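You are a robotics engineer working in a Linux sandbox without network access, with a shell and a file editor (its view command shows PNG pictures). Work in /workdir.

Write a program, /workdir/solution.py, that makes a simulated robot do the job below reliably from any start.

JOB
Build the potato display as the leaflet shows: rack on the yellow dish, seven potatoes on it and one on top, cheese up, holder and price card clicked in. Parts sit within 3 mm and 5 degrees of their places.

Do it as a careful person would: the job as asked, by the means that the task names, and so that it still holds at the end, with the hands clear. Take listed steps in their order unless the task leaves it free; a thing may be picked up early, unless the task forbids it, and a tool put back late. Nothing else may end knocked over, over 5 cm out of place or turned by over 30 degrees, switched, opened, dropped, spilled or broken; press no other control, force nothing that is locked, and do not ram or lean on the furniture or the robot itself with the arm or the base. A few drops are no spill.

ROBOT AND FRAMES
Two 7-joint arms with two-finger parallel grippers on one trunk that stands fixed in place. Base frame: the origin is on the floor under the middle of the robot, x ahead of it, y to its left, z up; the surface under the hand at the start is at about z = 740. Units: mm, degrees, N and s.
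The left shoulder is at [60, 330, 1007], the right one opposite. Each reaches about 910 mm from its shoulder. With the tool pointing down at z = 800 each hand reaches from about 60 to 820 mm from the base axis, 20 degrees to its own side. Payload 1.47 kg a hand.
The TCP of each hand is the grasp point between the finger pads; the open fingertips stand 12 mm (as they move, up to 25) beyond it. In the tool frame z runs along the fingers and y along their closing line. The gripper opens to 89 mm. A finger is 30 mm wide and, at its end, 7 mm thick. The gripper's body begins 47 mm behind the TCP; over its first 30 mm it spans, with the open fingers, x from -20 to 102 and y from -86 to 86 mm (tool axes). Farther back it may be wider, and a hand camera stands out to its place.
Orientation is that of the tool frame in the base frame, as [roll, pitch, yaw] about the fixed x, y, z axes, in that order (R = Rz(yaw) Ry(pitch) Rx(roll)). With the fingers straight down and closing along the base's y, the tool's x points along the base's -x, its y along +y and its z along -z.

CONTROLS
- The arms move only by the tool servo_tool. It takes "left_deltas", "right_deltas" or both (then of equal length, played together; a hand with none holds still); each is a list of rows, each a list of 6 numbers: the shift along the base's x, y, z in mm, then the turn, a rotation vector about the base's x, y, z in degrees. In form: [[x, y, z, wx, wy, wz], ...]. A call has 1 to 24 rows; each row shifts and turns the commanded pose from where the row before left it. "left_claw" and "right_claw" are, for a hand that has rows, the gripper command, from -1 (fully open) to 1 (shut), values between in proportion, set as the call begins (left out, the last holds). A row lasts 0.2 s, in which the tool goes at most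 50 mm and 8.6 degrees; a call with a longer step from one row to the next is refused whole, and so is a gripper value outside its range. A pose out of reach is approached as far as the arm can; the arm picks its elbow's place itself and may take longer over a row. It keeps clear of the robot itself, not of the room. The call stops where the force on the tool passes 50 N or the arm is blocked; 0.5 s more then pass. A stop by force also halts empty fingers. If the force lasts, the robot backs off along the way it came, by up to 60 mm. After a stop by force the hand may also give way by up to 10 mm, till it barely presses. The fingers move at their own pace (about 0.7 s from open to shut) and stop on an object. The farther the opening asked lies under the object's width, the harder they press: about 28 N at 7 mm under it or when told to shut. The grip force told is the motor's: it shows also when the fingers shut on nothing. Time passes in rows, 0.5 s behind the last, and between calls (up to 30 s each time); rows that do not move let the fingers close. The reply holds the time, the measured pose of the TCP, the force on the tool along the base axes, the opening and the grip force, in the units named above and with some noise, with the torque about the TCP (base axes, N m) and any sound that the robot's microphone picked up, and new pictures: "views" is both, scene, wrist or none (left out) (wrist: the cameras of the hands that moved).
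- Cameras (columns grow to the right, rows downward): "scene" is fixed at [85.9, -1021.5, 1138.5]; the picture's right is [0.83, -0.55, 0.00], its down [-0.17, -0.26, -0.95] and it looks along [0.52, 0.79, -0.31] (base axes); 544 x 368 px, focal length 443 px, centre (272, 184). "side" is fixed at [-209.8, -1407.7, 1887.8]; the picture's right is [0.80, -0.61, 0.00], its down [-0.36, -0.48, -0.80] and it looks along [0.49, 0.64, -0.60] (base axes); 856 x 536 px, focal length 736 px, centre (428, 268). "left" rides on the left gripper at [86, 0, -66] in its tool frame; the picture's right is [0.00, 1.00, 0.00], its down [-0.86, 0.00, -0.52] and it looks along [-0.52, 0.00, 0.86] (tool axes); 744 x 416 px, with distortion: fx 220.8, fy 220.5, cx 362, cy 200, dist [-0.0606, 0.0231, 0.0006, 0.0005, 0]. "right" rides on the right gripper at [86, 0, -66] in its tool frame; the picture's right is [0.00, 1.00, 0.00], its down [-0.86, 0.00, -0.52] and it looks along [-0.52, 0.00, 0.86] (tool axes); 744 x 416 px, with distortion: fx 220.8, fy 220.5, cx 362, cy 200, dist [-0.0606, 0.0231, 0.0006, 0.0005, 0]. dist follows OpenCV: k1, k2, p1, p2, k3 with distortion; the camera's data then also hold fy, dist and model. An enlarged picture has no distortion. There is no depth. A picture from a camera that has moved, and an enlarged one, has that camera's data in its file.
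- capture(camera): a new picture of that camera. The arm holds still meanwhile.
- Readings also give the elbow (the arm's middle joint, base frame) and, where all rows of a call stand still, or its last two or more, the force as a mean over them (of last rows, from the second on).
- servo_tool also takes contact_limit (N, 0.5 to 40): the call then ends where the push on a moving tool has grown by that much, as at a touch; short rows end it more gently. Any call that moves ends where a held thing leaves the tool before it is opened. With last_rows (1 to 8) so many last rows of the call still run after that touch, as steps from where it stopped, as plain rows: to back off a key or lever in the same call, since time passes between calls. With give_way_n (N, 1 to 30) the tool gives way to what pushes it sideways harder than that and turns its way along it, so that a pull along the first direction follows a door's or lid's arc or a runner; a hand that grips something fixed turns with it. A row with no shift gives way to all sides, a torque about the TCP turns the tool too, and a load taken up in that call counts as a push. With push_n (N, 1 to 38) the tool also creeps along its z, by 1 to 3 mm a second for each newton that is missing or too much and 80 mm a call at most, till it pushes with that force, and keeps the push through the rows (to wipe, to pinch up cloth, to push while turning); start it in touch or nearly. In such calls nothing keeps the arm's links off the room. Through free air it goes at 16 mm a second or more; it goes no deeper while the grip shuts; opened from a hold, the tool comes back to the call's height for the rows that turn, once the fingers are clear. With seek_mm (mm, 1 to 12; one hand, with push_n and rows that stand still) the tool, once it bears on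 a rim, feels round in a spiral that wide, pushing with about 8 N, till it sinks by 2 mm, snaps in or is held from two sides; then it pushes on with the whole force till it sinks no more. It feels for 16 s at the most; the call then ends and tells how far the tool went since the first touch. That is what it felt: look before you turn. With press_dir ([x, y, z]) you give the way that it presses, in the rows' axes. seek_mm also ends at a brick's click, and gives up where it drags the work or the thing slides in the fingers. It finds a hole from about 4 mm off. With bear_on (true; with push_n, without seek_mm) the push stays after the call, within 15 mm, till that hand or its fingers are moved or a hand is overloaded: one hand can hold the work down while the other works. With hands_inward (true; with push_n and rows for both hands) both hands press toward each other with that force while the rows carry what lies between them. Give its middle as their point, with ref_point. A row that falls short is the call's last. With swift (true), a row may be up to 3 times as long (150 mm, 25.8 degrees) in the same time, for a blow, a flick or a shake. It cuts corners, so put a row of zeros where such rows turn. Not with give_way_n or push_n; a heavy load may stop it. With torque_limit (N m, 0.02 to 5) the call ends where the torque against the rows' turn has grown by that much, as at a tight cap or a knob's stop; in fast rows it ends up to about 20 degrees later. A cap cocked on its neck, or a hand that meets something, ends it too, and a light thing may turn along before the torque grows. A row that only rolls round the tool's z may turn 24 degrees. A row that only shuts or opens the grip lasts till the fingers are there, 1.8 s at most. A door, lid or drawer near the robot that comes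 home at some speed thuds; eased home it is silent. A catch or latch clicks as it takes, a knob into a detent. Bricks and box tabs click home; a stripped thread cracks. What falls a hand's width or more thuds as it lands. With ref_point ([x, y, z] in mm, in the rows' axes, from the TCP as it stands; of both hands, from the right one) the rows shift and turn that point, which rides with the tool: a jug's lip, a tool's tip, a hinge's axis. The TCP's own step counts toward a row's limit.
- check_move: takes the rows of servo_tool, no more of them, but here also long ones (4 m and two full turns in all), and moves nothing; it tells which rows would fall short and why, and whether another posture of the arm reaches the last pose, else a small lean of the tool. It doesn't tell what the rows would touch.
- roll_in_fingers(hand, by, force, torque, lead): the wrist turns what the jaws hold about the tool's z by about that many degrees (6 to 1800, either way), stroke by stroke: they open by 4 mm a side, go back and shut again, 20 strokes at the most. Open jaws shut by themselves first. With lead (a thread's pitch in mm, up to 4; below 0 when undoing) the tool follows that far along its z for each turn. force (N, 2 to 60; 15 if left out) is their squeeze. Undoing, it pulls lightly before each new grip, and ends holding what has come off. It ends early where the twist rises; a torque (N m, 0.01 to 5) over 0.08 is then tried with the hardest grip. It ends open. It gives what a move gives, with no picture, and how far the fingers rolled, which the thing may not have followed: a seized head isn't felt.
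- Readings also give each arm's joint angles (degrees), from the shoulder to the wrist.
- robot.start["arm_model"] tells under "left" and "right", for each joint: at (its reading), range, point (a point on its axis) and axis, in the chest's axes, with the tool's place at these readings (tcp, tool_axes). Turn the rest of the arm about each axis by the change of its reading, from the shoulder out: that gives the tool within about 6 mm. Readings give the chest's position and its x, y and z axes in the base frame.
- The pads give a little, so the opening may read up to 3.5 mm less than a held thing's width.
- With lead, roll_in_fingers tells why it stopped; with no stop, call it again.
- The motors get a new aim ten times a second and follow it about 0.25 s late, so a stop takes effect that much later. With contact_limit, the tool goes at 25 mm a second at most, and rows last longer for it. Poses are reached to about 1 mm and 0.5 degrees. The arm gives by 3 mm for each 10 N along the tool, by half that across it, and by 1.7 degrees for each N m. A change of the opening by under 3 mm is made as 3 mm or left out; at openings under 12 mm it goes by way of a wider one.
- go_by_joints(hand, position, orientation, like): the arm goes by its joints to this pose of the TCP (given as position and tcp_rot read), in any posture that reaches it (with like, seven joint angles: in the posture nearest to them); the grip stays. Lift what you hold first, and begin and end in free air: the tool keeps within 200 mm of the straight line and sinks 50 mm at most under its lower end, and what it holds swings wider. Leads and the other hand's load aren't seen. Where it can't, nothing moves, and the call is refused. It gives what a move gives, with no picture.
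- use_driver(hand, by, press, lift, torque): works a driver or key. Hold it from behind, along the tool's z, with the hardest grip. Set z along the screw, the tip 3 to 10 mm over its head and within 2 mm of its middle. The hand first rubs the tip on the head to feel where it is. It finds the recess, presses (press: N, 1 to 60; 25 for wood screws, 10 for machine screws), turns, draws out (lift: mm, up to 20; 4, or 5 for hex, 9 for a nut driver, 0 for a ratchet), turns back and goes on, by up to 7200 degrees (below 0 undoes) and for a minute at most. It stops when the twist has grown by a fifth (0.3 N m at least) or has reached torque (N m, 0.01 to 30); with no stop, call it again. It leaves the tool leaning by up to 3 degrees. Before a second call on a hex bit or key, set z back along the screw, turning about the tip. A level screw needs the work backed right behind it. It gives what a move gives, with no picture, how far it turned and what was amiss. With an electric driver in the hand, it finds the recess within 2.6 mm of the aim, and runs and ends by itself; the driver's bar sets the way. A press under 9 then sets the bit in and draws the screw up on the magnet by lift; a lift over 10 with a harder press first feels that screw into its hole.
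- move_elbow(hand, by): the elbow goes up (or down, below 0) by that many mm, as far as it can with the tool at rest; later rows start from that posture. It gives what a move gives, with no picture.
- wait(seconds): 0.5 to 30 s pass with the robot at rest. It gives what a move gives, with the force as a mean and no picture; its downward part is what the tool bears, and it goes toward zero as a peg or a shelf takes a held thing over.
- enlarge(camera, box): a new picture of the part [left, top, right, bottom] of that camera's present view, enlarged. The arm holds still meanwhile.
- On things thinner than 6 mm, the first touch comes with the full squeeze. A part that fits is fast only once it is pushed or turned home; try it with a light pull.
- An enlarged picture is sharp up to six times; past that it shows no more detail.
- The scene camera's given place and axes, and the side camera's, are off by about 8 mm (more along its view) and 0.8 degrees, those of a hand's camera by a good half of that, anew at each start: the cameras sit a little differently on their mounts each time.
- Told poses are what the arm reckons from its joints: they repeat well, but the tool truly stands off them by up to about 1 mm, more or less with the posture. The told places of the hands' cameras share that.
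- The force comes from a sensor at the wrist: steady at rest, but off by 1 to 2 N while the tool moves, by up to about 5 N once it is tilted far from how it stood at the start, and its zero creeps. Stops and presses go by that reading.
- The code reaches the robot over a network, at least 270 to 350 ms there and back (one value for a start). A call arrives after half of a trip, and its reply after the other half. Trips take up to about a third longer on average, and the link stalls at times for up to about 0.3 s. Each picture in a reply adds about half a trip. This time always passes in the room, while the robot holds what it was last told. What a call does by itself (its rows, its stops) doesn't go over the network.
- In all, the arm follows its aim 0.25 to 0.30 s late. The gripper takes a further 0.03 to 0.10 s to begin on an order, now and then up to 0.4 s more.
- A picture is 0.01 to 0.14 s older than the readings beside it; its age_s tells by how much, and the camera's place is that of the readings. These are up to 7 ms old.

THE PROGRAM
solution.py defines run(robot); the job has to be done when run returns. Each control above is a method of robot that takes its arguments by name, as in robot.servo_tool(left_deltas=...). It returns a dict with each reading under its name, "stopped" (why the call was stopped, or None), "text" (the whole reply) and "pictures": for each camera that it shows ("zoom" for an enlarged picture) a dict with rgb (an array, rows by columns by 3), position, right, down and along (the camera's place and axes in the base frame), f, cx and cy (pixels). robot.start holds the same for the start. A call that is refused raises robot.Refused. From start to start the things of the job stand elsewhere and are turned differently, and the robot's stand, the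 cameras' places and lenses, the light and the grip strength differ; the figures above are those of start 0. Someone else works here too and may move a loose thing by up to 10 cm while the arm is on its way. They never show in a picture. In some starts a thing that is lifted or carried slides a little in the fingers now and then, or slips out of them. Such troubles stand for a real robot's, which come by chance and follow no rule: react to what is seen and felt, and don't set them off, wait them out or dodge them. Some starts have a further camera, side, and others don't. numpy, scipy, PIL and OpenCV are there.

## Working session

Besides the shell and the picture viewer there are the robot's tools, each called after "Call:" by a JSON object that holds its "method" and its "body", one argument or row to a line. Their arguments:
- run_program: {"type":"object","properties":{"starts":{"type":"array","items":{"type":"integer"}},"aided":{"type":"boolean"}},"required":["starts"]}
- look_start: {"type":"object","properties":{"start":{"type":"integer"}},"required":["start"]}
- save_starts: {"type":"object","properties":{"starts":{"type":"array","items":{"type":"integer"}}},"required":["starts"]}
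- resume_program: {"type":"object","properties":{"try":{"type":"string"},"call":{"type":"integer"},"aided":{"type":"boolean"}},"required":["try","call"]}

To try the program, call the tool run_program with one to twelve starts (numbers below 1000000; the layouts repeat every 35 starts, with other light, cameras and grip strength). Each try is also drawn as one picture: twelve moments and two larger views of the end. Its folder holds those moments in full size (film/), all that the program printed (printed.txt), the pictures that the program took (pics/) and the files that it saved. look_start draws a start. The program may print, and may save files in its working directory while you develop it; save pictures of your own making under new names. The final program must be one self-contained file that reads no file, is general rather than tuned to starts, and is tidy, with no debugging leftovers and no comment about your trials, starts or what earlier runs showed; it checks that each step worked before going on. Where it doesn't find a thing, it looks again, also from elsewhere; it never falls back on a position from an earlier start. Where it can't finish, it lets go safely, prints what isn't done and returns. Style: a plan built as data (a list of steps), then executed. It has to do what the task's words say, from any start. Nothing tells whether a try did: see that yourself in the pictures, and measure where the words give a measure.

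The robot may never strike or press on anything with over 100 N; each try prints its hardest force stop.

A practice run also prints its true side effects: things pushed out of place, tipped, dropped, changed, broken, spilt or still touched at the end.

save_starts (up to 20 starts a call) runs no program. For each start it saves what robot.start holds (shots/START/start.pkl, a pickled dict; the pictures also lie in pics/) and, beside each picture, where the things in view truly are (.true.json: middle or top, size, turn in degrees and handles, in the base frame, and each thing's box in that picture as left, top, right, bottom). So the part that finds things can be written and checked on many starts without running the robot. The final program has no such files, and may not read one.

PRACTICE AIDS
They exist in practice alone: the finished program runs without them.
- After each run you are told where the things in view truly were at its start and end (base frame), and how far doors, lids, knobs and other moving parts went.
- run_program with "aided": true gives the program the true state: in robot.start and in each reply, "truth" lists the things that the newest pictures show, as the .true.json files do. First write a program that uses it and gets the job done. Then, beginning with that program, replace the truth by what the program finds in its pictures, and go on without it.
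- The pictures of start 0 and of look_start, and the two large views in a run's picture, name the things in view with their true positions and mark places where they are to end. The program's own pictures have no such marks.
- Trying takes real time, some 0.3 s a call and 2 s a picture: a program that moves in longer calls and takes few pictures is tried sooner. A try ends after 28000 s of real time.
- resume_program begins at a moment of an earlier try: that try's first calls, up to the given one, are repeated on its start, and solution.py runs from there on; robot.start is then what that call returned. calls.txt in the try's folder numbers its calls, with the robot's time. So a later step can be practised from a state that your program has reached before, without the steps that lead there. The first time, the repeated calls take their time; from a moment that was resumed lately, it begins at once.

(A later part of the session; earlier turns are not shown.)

```bash
cd /workdir; awk '/^RESUME = .[A-Za-z0-9]/{f=1;next} f' solution.py | cut -c1-220; echo ------; cat runs/030_start53/log.txt | cut -c1-200 | tail -40; ls runs/030_start53 | head -50; ls runs/029_start53 runs/028_start53 runs/027_start53 | head -100
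```

```text
_co = carry_out
def carry_out(job, step, troubles):
    k = ALL.index(step)
    st = {a: b for a, b in job.__dict__.items() if a not in ('left', 'right') and not isinstance(b, View)}
    for n in ('left', 'right'):
        h = getattr(job, n)
        st[n] = {a: b for a, b in h.__dict__.items() if a not in ('robot', 'reply', 'lens')}
        st[n]['lens'] = {a: b for a, b in h.lens.__dict__.items() if a != 'rgb'}
        st[n]['reply'] = {a: b for a, b in h.reply.items() if a not in ('pictures', 'truth')}
    _pk.dump((k, st), open('state_%02d_call%d.pkl' % (k, TRUTH.get('n', 0)), 'wb'))
    return _co(job, step, troubles)
ALL = list(PLAN)

def _restored(self, robot):
    k, st = _pk.loads(_b64.b64decode(RESUME))
    for n in ('left', 'right'):
        h = Hand.__new__(Hand); h.__dict__.update(st[n]); h.robot = robot
        h.lens = View.__new__(View); h.lens.__dict__.update(st[n]['lens']); h.lens.rgb = np.zeros((416, 744, 3))
        st[n] = h
    self.__dict__.update(st); self.__dict__.update(EXTRA); JOB[0] = self; robot.hands.update(left=self.left, right=self.right)

_run = run
def run(robot):
    t = _time.time()
    if RESUME:
        Job.__init__ = _restored
        del PLAN[:_pk.loads(_b64.b64decode(RESUME))[0] + SHIFT]
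        del PLAN[KEEP:]
    try:
        _run(Spy(robot))
    except Exception:
        log(_tb.format_exc()); print('CRASH', _tb.format_exc()[-300:])
    log('real %.0f s' % (_time.time() - t))
def once(n, f): return lambda hand, p: len(JOB[0].filled) >= n and f(hand, p)
def tumbles(robot_seed, count, first=0):
    g = np.random.default_rng(robot_seed)
    return [('potato', once(n, lifted(g.uniform(45, 110))), [0, 0, 0, *g.uniform(-22, 22, 2), 0]) for n in sorted(g.integers(first, 8, count))]
EXTRA = dict(clutter=[], missed=[], rack_trim=np.zeros(2)); SHIFT = 1
def tp(name):
    t = true(name); log('   TRUE', name, t and (t['centre'], t['yaw'], t['tilt'])); return t
def dragtest(job, name, t, move, spin, width, tilt, force, step, deeper=0):
    h = job.right; point = (*t['centre'][:2], 742)
    f = h.bearing(level(*point))
    start = tool(point, f, tilt) @ level(15 if tilt else 0, 0, -25)
    h.travel(shifted(start, z=20), 935, width=width)
    h.push(shifted(start, z=-15), 3, 3)
    if deeper: h.follow([shifted(h.aim, z=-deeper)] * 2)
    F = h.read('contact_force')
    goal = level(*(np.array(point) + move), spin) @ level(*-np.array(point)) @ h.aim
    h.follow(h.path(goal, step, 4, (0, 0, 0)), **(dict(push_n=force, press_dir=[0, 0, -1]) if force else {})); F2 = h.read('contact_force')
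    h.aim = h.pose; h.rise(job.height, width=OPEN)
    job.overhead(level(*(np.array(point) + move)), 330, 110); u = true(name)
    log('DRAG', move, spin, 'w', width, 'tilt', tilt, 'force', force, 'step', step, 'deeper', deeper, F, F2, '->', np.array(u['centre']) - t['centre'], wrap(u['yaw'] - t['yaw'])); return u
def run(robot):
    Job.__init__ = _restored
    job = Job(Spy(robot)); h = job.right
    try:
        view = job.find_block()
        card = see_standing(view, job.block @ CARD_STAND, card_model)
        grip = card_grip(card, 25)
        h.travel(shifted(grip, z=35), job.height, width=24); h.settle(shifted(grip, z=25)); h.push(grip, 5, 4); h.take(card, .8, 3.5, 'card')
        h.go(shifted(h.aim, z=45), step=8)
        h.go(shifted(h.aim, -90, -60, 10)); h.go(h.carrying_to(level(640, -600, 775, -100) @ frame(turn('x', 50)))); h.let_go(40); h.rise(job.height, width=OPEN)
        h.travel(h.eye_at(VIEWPOINTS[0][0], 0, 26), job.height); h.picture(); n = 'cheese potato price card'; t = tp(n)
        job.overhead(level(*t['centre']), 330, 110)
        t = dragtest(job, n, t, (-100, 0, 0), 0, 30, 0, 5, 10)
        t = dragtest(job, n, t, (0, -80, 0), 0, 30, 0, 12, 10)
        t = dragtest(job, n, t, (100, 0, 0), 0, 30, 0, 0, 10, 2.5)
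        t = dragtest(job, n, t, (0, 60, 0), 0, 0, 0, 8, 4)
        t = dragtest(job, n, t, (0, 0, 0), 80, 30, 0, 8, 10)
        t = dragtest(job, n, t, (100, -30, 0), 0, 30, 30, 10, 10)
        t = dragtest(job, n, t, (-100, -30, 0), 0, 30, 45, 10, 10)
    except Exception: log(_tb.format_exc())
------
    001_findblock_rz see_block (774.6 -487.8 768.0 yaw -121.5 tilt 0.0) 0.92 T(774 -489 754 yaw -121 tilt 0)
    001_findblock_rz see_outline (744.6 -537.0 746.0 yaw -121.4 tilt 0.0) 1.00 
    ! #16 x 783s r [586.4, -589.2, 821.3] [2.1, -4.3, 1.7] 2.0 [-95, 53, 66, 124, 33, 8, -176] WRIST
    ! #17 x 785s r [585.6, -589.9, 822.2] [1.9, -4.3, 1.9] 40.0 [-95, 53, 66, 124, 33, 8, -175] WRIST
   TRUE cheese potato price card ([604.0, -597.0, 741.0], -101.0, 90)
    joints #23 798s right [-14, -25, 0, 126, 3, 70, -16] [440.8, -418.4, 1079.4] None
    ! #29 x 811s r [604.0, -596.4, 767.1] [0.6, 0.0, 1.0] 29.6 [-17, 41, -11, 94, 10, 46, -6] stopped in row 9 (right hand): the force on the tool changed by as much as was asked; the commanded pose n
DRAG (-100, 0, 0) 0 w 30 tilt 0 force 5 step 10 deeper 0 [0.6, 0.0, 1.0] [2.8, 0.6, 5.6] -> [-74.   4.   0.] 0.0
    ! #37 x 825s r [529.2, -592.5, 767.0] [0.6, 0.0, 1.2] 30.0 [-18, 30, -12, 112, 10, 39, -7] stopped in row 8 (right hand): the force on the tool changed by as much as was asked; the commanded pose 
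DRAG (0, -80, 0) 0 w 30 tilt 0 force 12 step 10 deeper 0 [0.6, 0.0, 1.2] [-0.2, 2.4, 12.1] -> [  8. -57.   0.] 1.0
    ! #48 x 845s r [538.2, -650.3, 767.0] [0.5, -0.3, 1.1] 29.6 [-24, 36, -11, 102, 10, 42, -7] stopped in row 9 (right hand): the force on the tool changed by as much as was asked; the commanded pose
DRAG (100, 0, 0) 0 w 30 tilt 0 force 0 step 10 deeper 2.5 [-1.0, 0.8, 5.5] [-2.3, 0.3, 7.3] -> [72. -7.  0.] -1.0
    ! #57 x 862s r [610.7, -656.1, 766.4] [0.4, -0.1, 1.0] 0.0 [-24, 47, -9, 82, 9, 51, -5] stopped in row 8 (right hand): the force on the tool changed by as much as was asked; the commanded pose now
DRAG (0, 60, 0) 0 w 0 tilt 0 force 8 step 4 deeper 0 [0.4, -0.1, 1.0] [0.8, -3.0, 7.6] -> [ 2. 52.  0.] 1.0
    ! #68 x 882s r [612.0, -604.8, 767.1] [0.7, -0.1, 0.8] 30.4 [-20, 43, -9, 90, 8, 48, -5] stopped in row 9 (right hand): the force on the tool changed by as much as was asked; the commanded pose no
DRAG (0, 0, 0) 80 w 30 tilt 0 force 8 step 10 deeper 0 [0.7, -0.1, 0.8] [1.6, 1.2, 7.9] -> [-3. -5.  0.] 7.0
    ! #79 x 902s r [610.0, -610.4, 771.3] [0.3, -1.3, 0.9] 29.6 [-26, 34, 0, 120, 5, -3, -4] stopped in row 9 (right hand): the force on the tool changed by as much as was asked; the commanded pose no
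DRAG (100, -30, 0) 0 w 30 tilt 30 force 10 step 10 deeper 0 [0.3, -1.3, 0.9] [-2.7, -0.5, 7.9] -> [ 93. -32.   0.] 0.0
    ! #90 x 921s r [696.1, -639.2, 770.4] [0.5, -2.6, 1.3] 30.4 [-28, 49, 5, 104, 12, -18, -13] stopped in row 9 (right hand): the force on the tool changed by as much as was asked; the commanded pose
DRAG (-100, -30, 0) 0 w 30 tilt 45 force 10 step 10 deeper 0 [0.5, -2.6, 1.3] [3.7, -2.9, 10.9] -> [-82. -25.   0.] 1.0
001_findblock_rz.json
001_findblock_rz.png
002_x_rw.json
002_x_rw.png
003_x_rz.json
003_x_rz.png
004_x_rz.json
004_x_rz.png
005_x_rz.json
005_x_rz.png
006_x_rz.json
006_x_rz.png
007_x_rz.json
007_x_rz.png
008_x_rz.json
008_x_rz.png
009_x_rz.json
009_x_rz.png
010_x_rz.json
010_x_rz.png
calls.txt
film
film.png
log.txt
pics
printed.txt
solution.py
trace.txt
runs/027_start53:
001_findblock_rz.json
001_findblock_rz.png
002_x_rw.json
002_x_rw.png
003_findblock_rz.json
003_findblock_rz.png
004_x_rw.json
004_x_rw.png
005_x_sw.json
005_x_sw.png
006_x_sz.json
006_x_sz.png
007_x_sz.json
007_x_sz.png
008_x_rw.json
008_x_rw.png
calls.txt
film
film.png
log.txt
pics
printed.txt
solution.py
trace.txt

runs/028_start53:
001_findblock_rz.json
001_findblock_rz.png
002_takeholder_rw.json
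002_takeholder_rw.png
003_findblock_rz.json
003_findblock_rz.png
004_x_rw.json
004_x_rw.png
005_x_rz.json
005_x_rz.png
006_x_rw.json
006_x_rw.png
007_x_rz.json
007_x_rz.png
008_x_rz.json
008_x_rz.png
009_x_rz.json
009_x_rz.png
calls.txt
film
film.png
log.txt
pics
printed.txt
solution.py
trace.txt

runs/029_start53:
001_findblock_rz.json
001_findblock_rz.png
calls.txt
film
film.png
log.txt
pics
printed.txt
solution.py
trace.txt
```

```bash
cd /workdir/dev; cat p2_potato.py p3_calib.py p4_rack.py; cat py rep.py
```

```text
# ---------------------------------------------------------------- seeing potatoes

def find_specks(view, scale):
    """Pixel positions of the dark green specks on cheese."""
    image = cv2.GaussianBlur(view.rgb, (0, 0), max(0.6, 0.16 * scale)) + 4
    size = max(int(4.5 * scale) | 1, 5)
    disc = cv2.getStructuringElement(cv2.MORPH_ELLIPSE, (size, size))
    red, green = (cv2.morphologyEx(image[..., k], cv2.MORPH_CLOSE, disc) for k in (0, 1))
    blue = cv2.blur(image[..., 2], (size, size))
    dark = 1 - image[..., 0] / red
    mask = (dark > 0.24) & (image[..., 1] / image[..., 0] > 0.9 * green / red) & (blue < 0.72 * red) & (red > 45)
    count, labels, stats, _ = cv2.connectedComponentsWithStats(mask.astype(np.uint8))
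    label, weight = labels[mask], dark[mask] - 0.15
    total = np.bincount(label, weight, count) + 1e-9
    centres = np.c_[np.bincount(label, weight * columns, count), np.bincount(label, weight * rows, count)]
    area = stats[:, cv2.CC_STAT_AREA] / scale ** 2
    return (centres / total[:, None])[(area > 0.25) & (area < 20) & (total > 1e-6)]


def vote_shift(view, rays, guess, radius):
    """The shift in the guess's plane that puts most of the pattern on specks, and its votes."""
    bins = 2 * int(radius) + 1
    cells = np.rint(view.on_plane(rays, guess)[:, None] - SPECKS[:, :2]).reshape(-1, 2) + bins // 2
    cells = cells[((cells >= 0) & (cells < bins)).all(1)].astype(int)
    votes = np.bincount(cells @ (bins, 1), minlength=bins ** 2).reshape(bins, bins).astype(np.float32)
    votes = cv2.GaussianBlur(votes, (0, 0), 0.8, borderType=cv2.BORDER_CONSTANT)
    x, y = np.unravel_index(votes.argmax(), votes.shape)
    return votes.max(), shifted(guess, *guess[:3, :2] @ (x - bins // 2, y - bins // 2))


def match_specks(view, pixels, pose, scale):
    """Refines a potato's pose; returns it with the pattern's points and the pixels matched to them."""
    tree = cKDTree(pixels)
    for gate in (2.5, 1.8, 1.2, 0.8, 0.5, 0.4):
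        distance, nearest = tree.query(view.project(apply(pose, SPECKS)))
        points, seen = SPECKS[distance < gate * scale], pixels[nearest[distance < gate * scale]]
        if len(points) < 8:
            break

        def misfit(change):
            error = (view.project(apply(pose @ twist(change), points)) - seen).ravel() / scale
            return np.r_[error, change * 0.02]

        pose = pose @ twist(least_squares(misfit, np.zeros(6), loss='cauchy', f_scale=gate / 3, max_nfev=8).x)
    return pose, points, seen


def see_potato(view, guesses, radius):
    """The pose of the potato near one of the guesses (or None), and the matches that it rests on.

    The guesses come in batches, the likeliest first; a batch is only tried while no good match is found."""
    best, scale = (None, [], None), None
    for batch in guesses:
        if scale is None:
            scale = view.scale(batch[0][:3, 3])
            pixels = find_specks(view, scale)
        if len(pixels) < 14:
            break
        rays = view.rays(pixels)
        for _, start in sorted((vote_shift(view, rays, guess, radius) for guess in batch), key=lambda v: -v[0])[:10]:
            best = max(best, match_specks(view, pixels, start, scale), key=lambda match: len(match[1]))
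            if len(best[1]) >= 26:
                return best
    return best if len(best[1]) >= 17 else (None, None, None)


def any_way_round(pose):
    return [pose @ level(0, 0, 0, yaw) for yaw in range(0, 360, 4)]


def tipped(blob, tilt, headings):
    """Guesses for a potato that has tipped by that much, its cheese looking one of those ways."""
    middle = blob[:3, 3] - (0, 0, 20)
    return [guess for heading in headings
            for guess in any_way_round(frame(turn('z', heading) @ turn('y', tilt), middle) @ level(0, 0, 20))]


def any_way_up(pose):
    """Batches of guesses for a potato whose cheese shows from above."""
    yield any_way_round(pose)
    for tilt in (41, 22, 60):
        yield tipped(pose, tilt, range(0, 360, 20))


def leaning(pose):
    """Guesses for a potato that may have turned a little in the fingers."""
    return nearby(pose, roll=(8, 8), pitch=(18, 6), yaw=(10, 5))


def spot_potatoes(view, height):
    """Rough poses of yellow or brown things as thick as a potato whose tops lie at that height."""
    cast = np.median(view.rgb / (view.rgb.mean(-1, keepdims=True) + 1), (0, 1))
    red, green, blue = np.moveaxis(view.rgb / cast, -1, 0)
    tint = (np.min([red, 1.6 * green, 1.5 * red - 0.5 * green], 0) - blue) / (red + 110)
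    mask = cv2.GaussianBlur(np.nan_to_num(table_map(view, tint, height - 12, 2)), (0, 0), 1.5) > 0.13
    mask = cv2.morphologyEx(mask.astype(np.uint8), cv2.MORPH_CLOSE, (np.hypot(*stencil_axes(8, 2)) < 9).astype(np.uint8))
    depth = cv2.GaussianBlur(2 * cv2.distanceTransform(mask, cv2.DIST_L2, 5), (0, 0), 2)
    return [level(*table_point(row, column, 2), height) for value, row, column in peaks(depth, 60, 23) if value > 11]


def see_face_down(view, blob):
    """A potato that shows only its skin, as four poses that each lean a little another way; or none."""
    angle = np.radians(np.arange(0, 360, 6))
    rim = outline(loop(np.c_[np.c_[np.cos(angle), np.sin(angle)] * POTATO_HALF, 0 * angle]), 50)
    guesses = nearby(shifted(blob, z=-28), x=(12, 3), y=(12, 3), yaw=(90, 10))
    pose = see_outline([(view, rim, woodiness)], guesses, FLAT, gap=3, least=0.12)
    return [] if pose is None else [pose @ level(0, 0, 7, yaw) @ frame(turn('y', 175)) for yaw in (90, 270, 0, 180)]


def find_tray(blobs):
    """The middle of the three rows of potatoes among yellow things, or None."""
    if len(blobs) < 6:
        return None
    middles = np.array([blob[:3, 3] - (x, y, 0) for blob in blobs for x in (-97, 0, 97) for y in (-84, 0, 84)])
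    votes = norm(middles[:, None] - middles, axis=-1) < 22
    best = votes[votes.sum(1).argmax()]
    return level(*middles[best].mean(0)) if best.sum() >= 6 else None


def solve_mount(sightings, potato):
    """The camera's offset on its mount and the potato's pose that agree with all sightings, and the misfit left."""
    def misfit(change):
        mount, pose = twist(change[:6]), potato @ twist(change[6:])
        errors = [(view.project(apply(pose, points), view.told @ mount) - seen) / view.scale(potato[:3, 3])
                  for view, points, seen in sightings]
        return np.r_[np.concatenate(errors).ravel(), change[:3] * 0.05, change[3:6] * 0.5]

    fit = least_squares(misfit, np.zeros(12))
    return twist(fit.x[:6]), potato @ twist(fit.x[6:]), np.sqrt(np.mean(fit.fun ** 2))


# ---------------------------------------------------------------- seeing the dish and the rack

def dish_model():
    angle = np.radians(np.arange(0, 360, 3.0))
    radius = DISH_HALF / (np.abs(np.cos(angle)) ** SQUARENESS + np.abs(np.sin(angle)) ** SQUARENESS) ** (1 / SQUARENESS)
    return outline(loop(np.c_[radius * np.cos(angle), radius * np.sin(angle), 0 * angle]), 50)


def rack_model():
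    """The middle of each piece of wire between two crossings, the frame's straight parts included."""
    wires, cells = (np.arange(20) - 9.5) * PITCH, (np.arange(19) - 9) * PITCH
    pieces = [(a, b) for a in wires for b in cells if abs(a) + abs(b) < 17.4 * PITCH]
    return np.array([(a, b, 0.8 * (abs(a) < 110), 0, 1, 0) for a, b in pieces]
                    + [(b, a, -0.8 * (abs(a) < 110), 1, 0, 0) for a, b in pieces])


DISH, RACK = dish_model(), rack_model()
RACK_REAR = RACK[(RACK[:, 1] > 75) & (np.abs(RACK[:, 0]) > 28)]


def beyond_rim(dish, points):
    """About how far outside the dish's rim each point lies."""
    local = np.abs(apply(inv(dish), points)[..., :2])
    return (local ** SQUARENESS).sum(-1) ** (1 / SQUARENESS) - DISH_HALF


def spot_dish(view):
    """Rough poses of large white things in a wide picture, likeliest first."""
    radius = np.hypot(*stencil_axes(200, 8))
    score = stand_out(table_map(view, whiteness(view.rgb), RIM_Z, 8), radius < 125, (radius > 160) & (radius < 200))
    return [level(*table_point(row, column, 8), RIM_Z, -90) for value, row, column in peaks(score, 3, 20) if value > 15]


def see_dish(view, guess):
    """The pose of the dish's rim near a guess, its y axis pointing away from the robot, or None."""
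    guesses = nearby(guess, x=(24, 8), y=(24, 8), yaw=(40, 10))
    pose = see_outline([(view, DISH, whiteness)], guesses, ('x', 'y', 'z', 'yaw'), gap=4, least=0.45)
    if pose is None or abs(pose[2, 3] - RIM_Z) > 6:
        return None
    return level(*pose[:3, 3], yaw_of(guess) + wrap(yaw_of(pose) - yaw_of(guess), 90))


def dish_still_at(view, dish):
    """Whether the stretch of rim that shows beside a rack held over it lies where it did."""
    eye = eye_in(view, dish)
    arc = DISH[(DISH[:, 0] * np.sign(eye[0]) > 127) & (DISH[:, 1] * np.sign(eye[1]) > -40), :3]
    inside, outside = (view.sample(whiteness(view.rgb), apply(dish, arc[:, None] * parts[:, None]))
                       for parts in (np.linspace(0.96, 0.99, 6), np.linspace(1.035, 1.1, 8)))
    return np.mean(inside.max(1) > 1.1 * outside.max(1)) > 0.6


def wiriness(view, point):
    """High on thin grey things; NaN on and beside black and coloured things."""
    scale = view.scale(point)
    image = cv2.GaussianBlur(view.rgb, (0, 0), max(0.6, 0.45 * scale))
    ground = cv2.medianBlur(np.clip(image, 0, 255).astype(np.uint8), max(5, int(7 * scale) | 1)).astype(np.float32)
    detail = cv2.GaussianBlur(norm(image - ground, axis=-1), (0, 0), max(0.5, 0.5 * scale))
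    plain = (ground.max(-1) > 45) & (ground.min(-1) > 0.55 * ground.max(-1))
    plain = cv2.erode(plain.astype(np.uint8), np.ones((5, 5)))
    return np.where(plain, np.tanh(detail / (6 + 0.06 * ground.mean(-1))), np.nan)


def spot_rack(view, height):
    """Rough poses of wiry squares at a height, likeliest first; at the table's height white things don't count."""
    wires = table_map(view, np.nan_to_num(wiriness(view, (*TABLE_MIDDLE, height))), height, 2)
    grey = cv2.GaussianBlur(table_map(view, view.rgb.mean(-1), height, 2), (5, 5), 2)
    white = (grey > 1.25 * np.nanmedian(grey)) & (height < RIM_Z)
    wires = cv2.GaussianBlur(wires * ~white, (3, 3), 2)[::3, ::3]
    scores = []
    for yaw in range(0, 90, 6):
        side = np.abs(stencil_axes(204, 6, yaw)).max(0)
        scores.append(np.nan_to_num(stand_out(wires, side < 118, (side > 126) & (side < 146)), nan=-1))
    return [level(*table_point(row, column, 6), height, 6 * np.argmax(scores, 0)[row, column])
            for value, row, column in peaks(np.max(scores, 0), 3, 25) if value > 0.05]


def grid_contrast(view, wires, poses, model):
    """For each pose and piece of wire, how much more wiry the picture is on it than beside it."""
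    gaps = model[:, :3] + PITCH / 2 * model[:, [4, 3, 5]] * np.sign(model[:, :3])
    on, off = (view.sample(wires, np.array([apply(pose, points) for pose in poses])) for points in (model[:, :3], gaps))
    return on - off


def see_rack(view, guesses, free=AXES, count_cells=True, model=RACK):
    """The pose of the rack near one of the guesses, or None."""
    wires = wiriness(view, guesses[0][:3, 3])
    pose = guesses[np.nansum(grid_contrast(view, wires, guesses, model[::3]), 1).argmax()]
    visible = model[np.isfinite(view.sample(wires, apply(pose, model[None, :, :3]))[0])]
    if len(visible) < 30:
        return None
    pose = fit_outline([(view, visible, wire_response)], pose, (4, 3), free)[0]
    if count_cells:
        poses = [pose @ level(x * PITCH, y * PITCH, 0) for x in (0, -1, 1) for y in (0, -1, 1)]
        contrast = grid_contrast(view, wires, poses, RACK)
        usual = np.nansum(contrast[0]) / max(1, np.isfinite(contrast[0]).sum())
        pose = poses[np.nansum(contrast - 0.5 * usual, 1).argmax()]
    pose, share = fit_outline([(view, visible, wire_response)], pose, (3, 2), free)
    return pose if share > 0.4 else None


def rack_way_round(view, pose):
    """Of the rack's four quarter turns the one that has the socket and the sharp corner where they are seen."""
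    wires = np.nan_to_num(wiriness(view, pose[:3, 3]))
    grey = cv2.GaussianBlur(view.rgb.mean(-1), (0, 0), 0.7)
    corner = np.r_[line((-117.5, -117.5, 0), (-117.5, -112, 0), 5), line((-117.5, -117.5, 0), (-112, -117.5, 0), 5)]
    mouth = SOCKET + line((-4, 0, -2), (4, 0, -2), 5)
    lips = np.r_[mouth + (0, 4.3, 2), mouth + (0, -4.3, 2)]
    darkest, lightest = cv2.erode(grey, np.ones((3, 3))), cv2.dilate(grey, np.ones((3, 3)))
    turns = [pose @ level(0, 0, 0, yaw) for yaw in (0, 90, 180, 270)]

    def mean(image, points):
        values = view.sample(image, np.array([apply(turned, points) for turned in turns]))
        return np.nan_to_num(values, nan=float(np.median(image))).mean(1)

    score = mean(wires, corner) + 1.5 * (1 - mean(darkest, mouth) / mean(lightest, lips))
    return turns[score.argmax()] if score.max() - np.sort(score)[-2] > 0.25 else None


def see_lying_rack(view, guess):
    pose = see_rack(view, nearby(guess, x=(18, 2), y=(18, 2), yaw=(6, 1.5)), free=FLAT)
    return None if pose is None else rack_way_round(view, pose)
#!/bin/sh
cd /workdir/dev; PYTHONPATH=/workdir/dev:$PYTHONPATH exec python3 "$@"
import sys,glob,re,os
# short report of runs: rep.py 015
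for d in sorted(glob.glob('/workdir/runs/%s_*'%sys.argv[1]),key=lambda d:int(d.split('start')[-1])):
    if not os.path.exists(d+'/log.txt'): print(d,'no log'); continue
    L=open(d+'/log.txt').read().split('\n')
    offs=[eval(re.search(r'\[.*\]',l).group()) for l in L if 'OFF' in l and 'True' in l]
    print('==',os.path.basename(d),'acts',sum(l.startswith('ACT') for l in L),'worst off %.1f mm %.1f deg'%(max([(o[0]**2+o[1]**2)**.5 for o in offs]+[0]),max([max(map(abs,o[3:])) for o in offs]+[0])),L[-2][:40])
    n=0
    for l in L:
        m=re.search(r'in hand \w+ (\[.*\])',l)
        big=m and (max(map(abs,eval(m.group(1))[:3]))>3.5 or max(map(abs,eval(m.group(1))[3:]))>3)
        odd='GRIP' in l and not re.search(r'\((0|180), (0|20), 65\)',l)
        if 'TROUBLE' in l or ('OFF' in l and 'False' in l) or big or odd or ('!' in l and 'snap' not in l) or 'Error' in l:
            n+=1
            if n<=int(sys.argv[2]) if len(sys.argv)>2 else n<=10: print('  ',re.sub(r"'x', ",'',l.strip())[:190])
```

View /workdir/runs/026_start148/film.png

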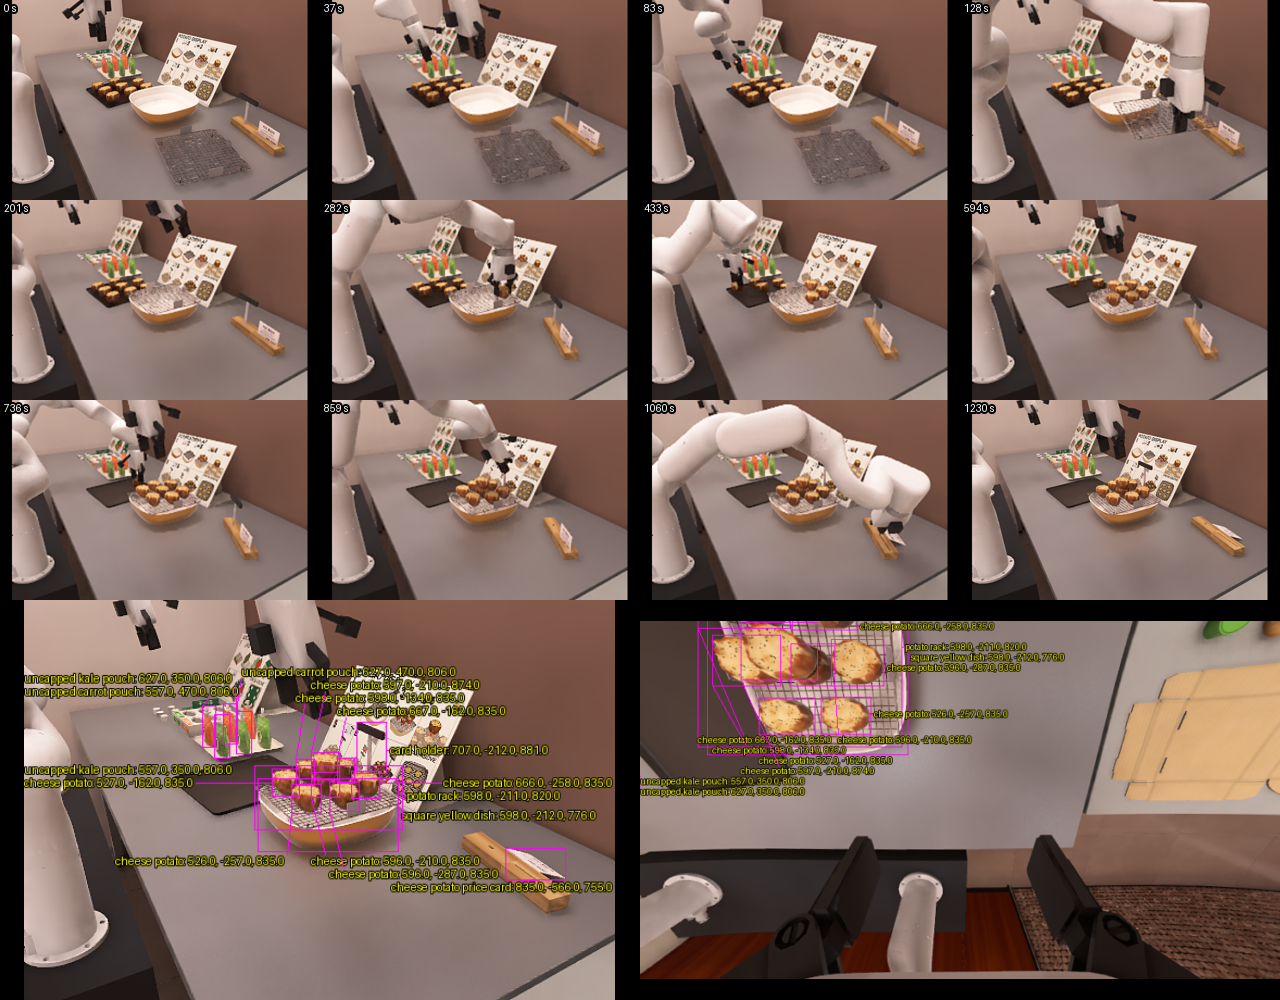

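```bash
cd /workdir; tail -30 runs/026_start148/log.txt | cut -c1-220; ls runs/026_start148/*.pkl; ls runs/018_start53/*.pkl | tail -8; for r in 027 028 029; do echo == $r; awk '/^EXTRA = dict/{f=1} f' runs/${r}_start53/solution.py | cut -c1-250; done
```

```text
runs/018_start53/state_17_call448.pkl
runs/018_start53/state_18_call453.pkl
runs/018_start53/state_19_call516.pkl
runs/018_start53/state_20_call519.pkl
runs/018_start53/state_21_call558.pkl
runs/018_start53/state_22_call603.pkl
runs/018_start53/state_23_call621.pkl
runs/018_start53/state_24_call621.pkl
== 027
EXTRA = dict(clutter=[], missed=[], rack_trim=np.zeros(2)); SHIFT = 1
def shot(job, cam='scene', box=None):
    return job.right.robot.enlarge(camera=cam, box=box) if box else job.right.robot.capture(camera=cam)
def run(robot):
    Job.__init__ = _restored
    job = Job(Spy(robot)); h = job.right
    try:
        DROPS.append(('card', lifted(110)))
        try: job.set_card()
        except Trouble as t: log(t)
        job.recover()
        job.find_block(); h.picture()
        h.travel(tool((450, -560, 900), -30, 0), job.height, width=0)
        shot(job); 
        h.go(tool((450, -560, 800), -30, 0)); shot(job, 'scene', [150, 60, 420, 330])
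        h.go(tool((450, -560, 800), 150-20, 0)); h.go(tool((450, -560, 800), 60, 0)); shot(job, 'scene', [150, 60, 420, 330])
        h.travel(h.eye_at((300, -640, 1080), 0, 10), job.height, width=OPEN); h.picture()
    except Exception: log(_tb.format_exc())
== 028
EXTRA = dict(clutter=[], missed=[], rack_trim=np.zeros(2)); SHIFT = 1
def tp(name):
    t = true(name); log('   TRUE', name, t and (t['centre'], t['yaw'], t['tilt'])); return t
def dragtest(job, name, point, move, spin, width, tilt):
    h = job.right
    f = h.bearing(level(*point))
    start = tool(point, f, tilt) @ level(15 if tilt else 0, 0, -25)
    h.travel(shifted(start, z=30), job.height, width=width)
    h.push(shifted(start, z=-15), 3, 3); log('touch', h.pose[:3, 3], (h.pose @ level(-15 if tilt else 0, 0, 25))[:3, 3], h.read('contact_force'))
    goal = level(*(np.array(point) + move), spin) @ level(*-np.array(point)) @ h.aim
    h.follow(h.path(goal, 10, 5, (0, 0, 0)), push_n=5, press_dir=[0, 0, -1]); log(h.reply['text'][-900:] if 0 else '', h.pose[:3, 3], h.read('contact_force'))
    h.aim = h.pose; h.rise(job.height, width=OPEN)
    job.overhead(level(*(np.array(point) + move)), 330, 110); return tp(name)
def run(robot):
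    Job.__init__ = _restored
    job = Job(Spy(robot)); h = job.right
    try:
        view = job.find_block(); job.take_holder(view, 30); h.go(shifted(h.aim, z=45), step=8)
        h.go(shifted(h.aim, -130, -60, 30)); h.let_go(50); h.rise(job.height, width=OPEN)
        view = job.find_block(); h.picture(); t = tp('card holder')
        job.overhead(level(*t['centre']), 330, 110)
        card = see_standing(view, job.block @ CARD_STAND, card_model)
        grip = card_grip(card, 25)
        h.travel(shifted(grip, z=35), job.height, width=24); h.settle(shifted(grip, z=25)); h.push(grip, 5, 4); h.take(card, .8, 3.5, 'card')
        h.go(shifted(h.aim, z=45), step=8)
        h.go(h.carrying_to(level(480, -560, 790, -100) @ frame(turn('x', 25)))); h.let_go(40); h.rise(job.height, width=OPEN)
        h.travel(h.eye_at(VIEWPOINTS[0][0], 0, 26), job.height); h.picture(); t = tp('cheese potato price card')
        job.overhead(level(*t['centre']), 330, 110)
        t = dragtest(job, 'cheese potato price card', (*t['centre'][:2], 742), (-80, -80, 0), 60, 30, 0)
        t = dragtest(job, 'cheese potato price card', (*t['centre'][:2], 742), (60, 0, 0), 0, 30, 45)
    except Exception: log(_tb.format_exc())
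== 029
EXTRA = dict(clutter=[], missed=[], rack_trim=np.zeros(2)); SHIFT = 1
def tp(name):
    t = true(name); log('   TRUE', name, t and (t['centre'], t['yaw'], t['tilt'])); return t
def dragtest(job, name, t, move, spin, width, tilt, force, step, deeper=0):
    h = job.right; point = (*t['centre'][:2], 742)
    f = h.bearing(level(*point))
    start = tool(point, f, tilt) @ level(15 if tilt else 0, 0, -25)
    h.travel(shifted(start, z=20), 935, width=width)
    h.push(shifted(start, z=-15), 3, 3)
    if deeper: h.follow([shifted(h.aim, z=-deeper)] * 2)
    F = h.read('contact_force')
    goal = level(*(np.array(point) + move), spin) @ level(*-np.array(point)) @ h.aim
    h.follow(h.path(goal, step, 4, (0, 0, 0)), **(dict(push_n=force, press_dir=[0, 0, -1]) if force else {})); F2 = h.read('contact_force')
    h.aim = h.pose; h.rise(job.height, width=OPEN)
    job.overhead(level(*(np.array(point) + move)), 330, 110); u = true(name)
    log('DRAG', move, spin, 'w', width, 'tilt', tilt, 'force', force, 'step', step, 'deeper', deeper, F, F2, '->', np.array(u['centre']) - t['centre'], wrap(u['yaw'] - t['yaw'])); return u
def run(robot):
    Job.__init__ = _restored
    job = Job(Spy(robot)); h = job.right
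    try:
        view = job.find_block()
        card = see_standing(view, job.block @ CARD_STAND, card_model)
        grip = card_grip(card, 25)
        h.travel(shifted(grip, z=35), job.height, width=24); h.settle(shifted(grip, z=25)); h.push(grip, 5, 4); h.take(card, .8, 3.5, 'card')
        h.go(shifted(h.aim, z=45), step=8)
        h.go(h.carrying_to(level(600, -560, 790, -100) @ frame(turn('x', -25)))); h.let_go(40); h.rise(job.height, width=OPEN)
        h.travel(h.eye_at(VIEWPOINTS[0][0], 0, 26), job.height); h.picture(); n = 'cheese potato price card'; t = tp(n)
        job.overhead(level(*t['centre']), 330, 110)
        t = dragtest(job, n, t, (-100, 0, 0), 0, 30, 0, 5, 10)
        t = dragtest(job, n, t, (0, -80, 0), 0, 30, 0, 12, 10)
        t = dragtest(job, n, t, (100, 0, 0), 0, 30, 0, 0, 10, 2.5)
        t = dragtest(job, n, t, (0, 60, 0), 0, 0, 0, 8, 4)
        t = dragtest(job, n, t, (0, 0, 0), 80, 30, 0, 8, 10)
        t = dragtest(job, n, t, (100, -30, 0), 0, 30, 30, 10, 10)
        t = dragtest(job, n, t, (-100, -30, 0), 0, 30, 45, 10, 10)
    except Exception: log(_tb.format_exc())tail: cannot open 'runs/026_start148/log.txt' for reading: No such file or directory
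ls: cannot access 'runs/026_start148/*.pkl': No such file or directory
```

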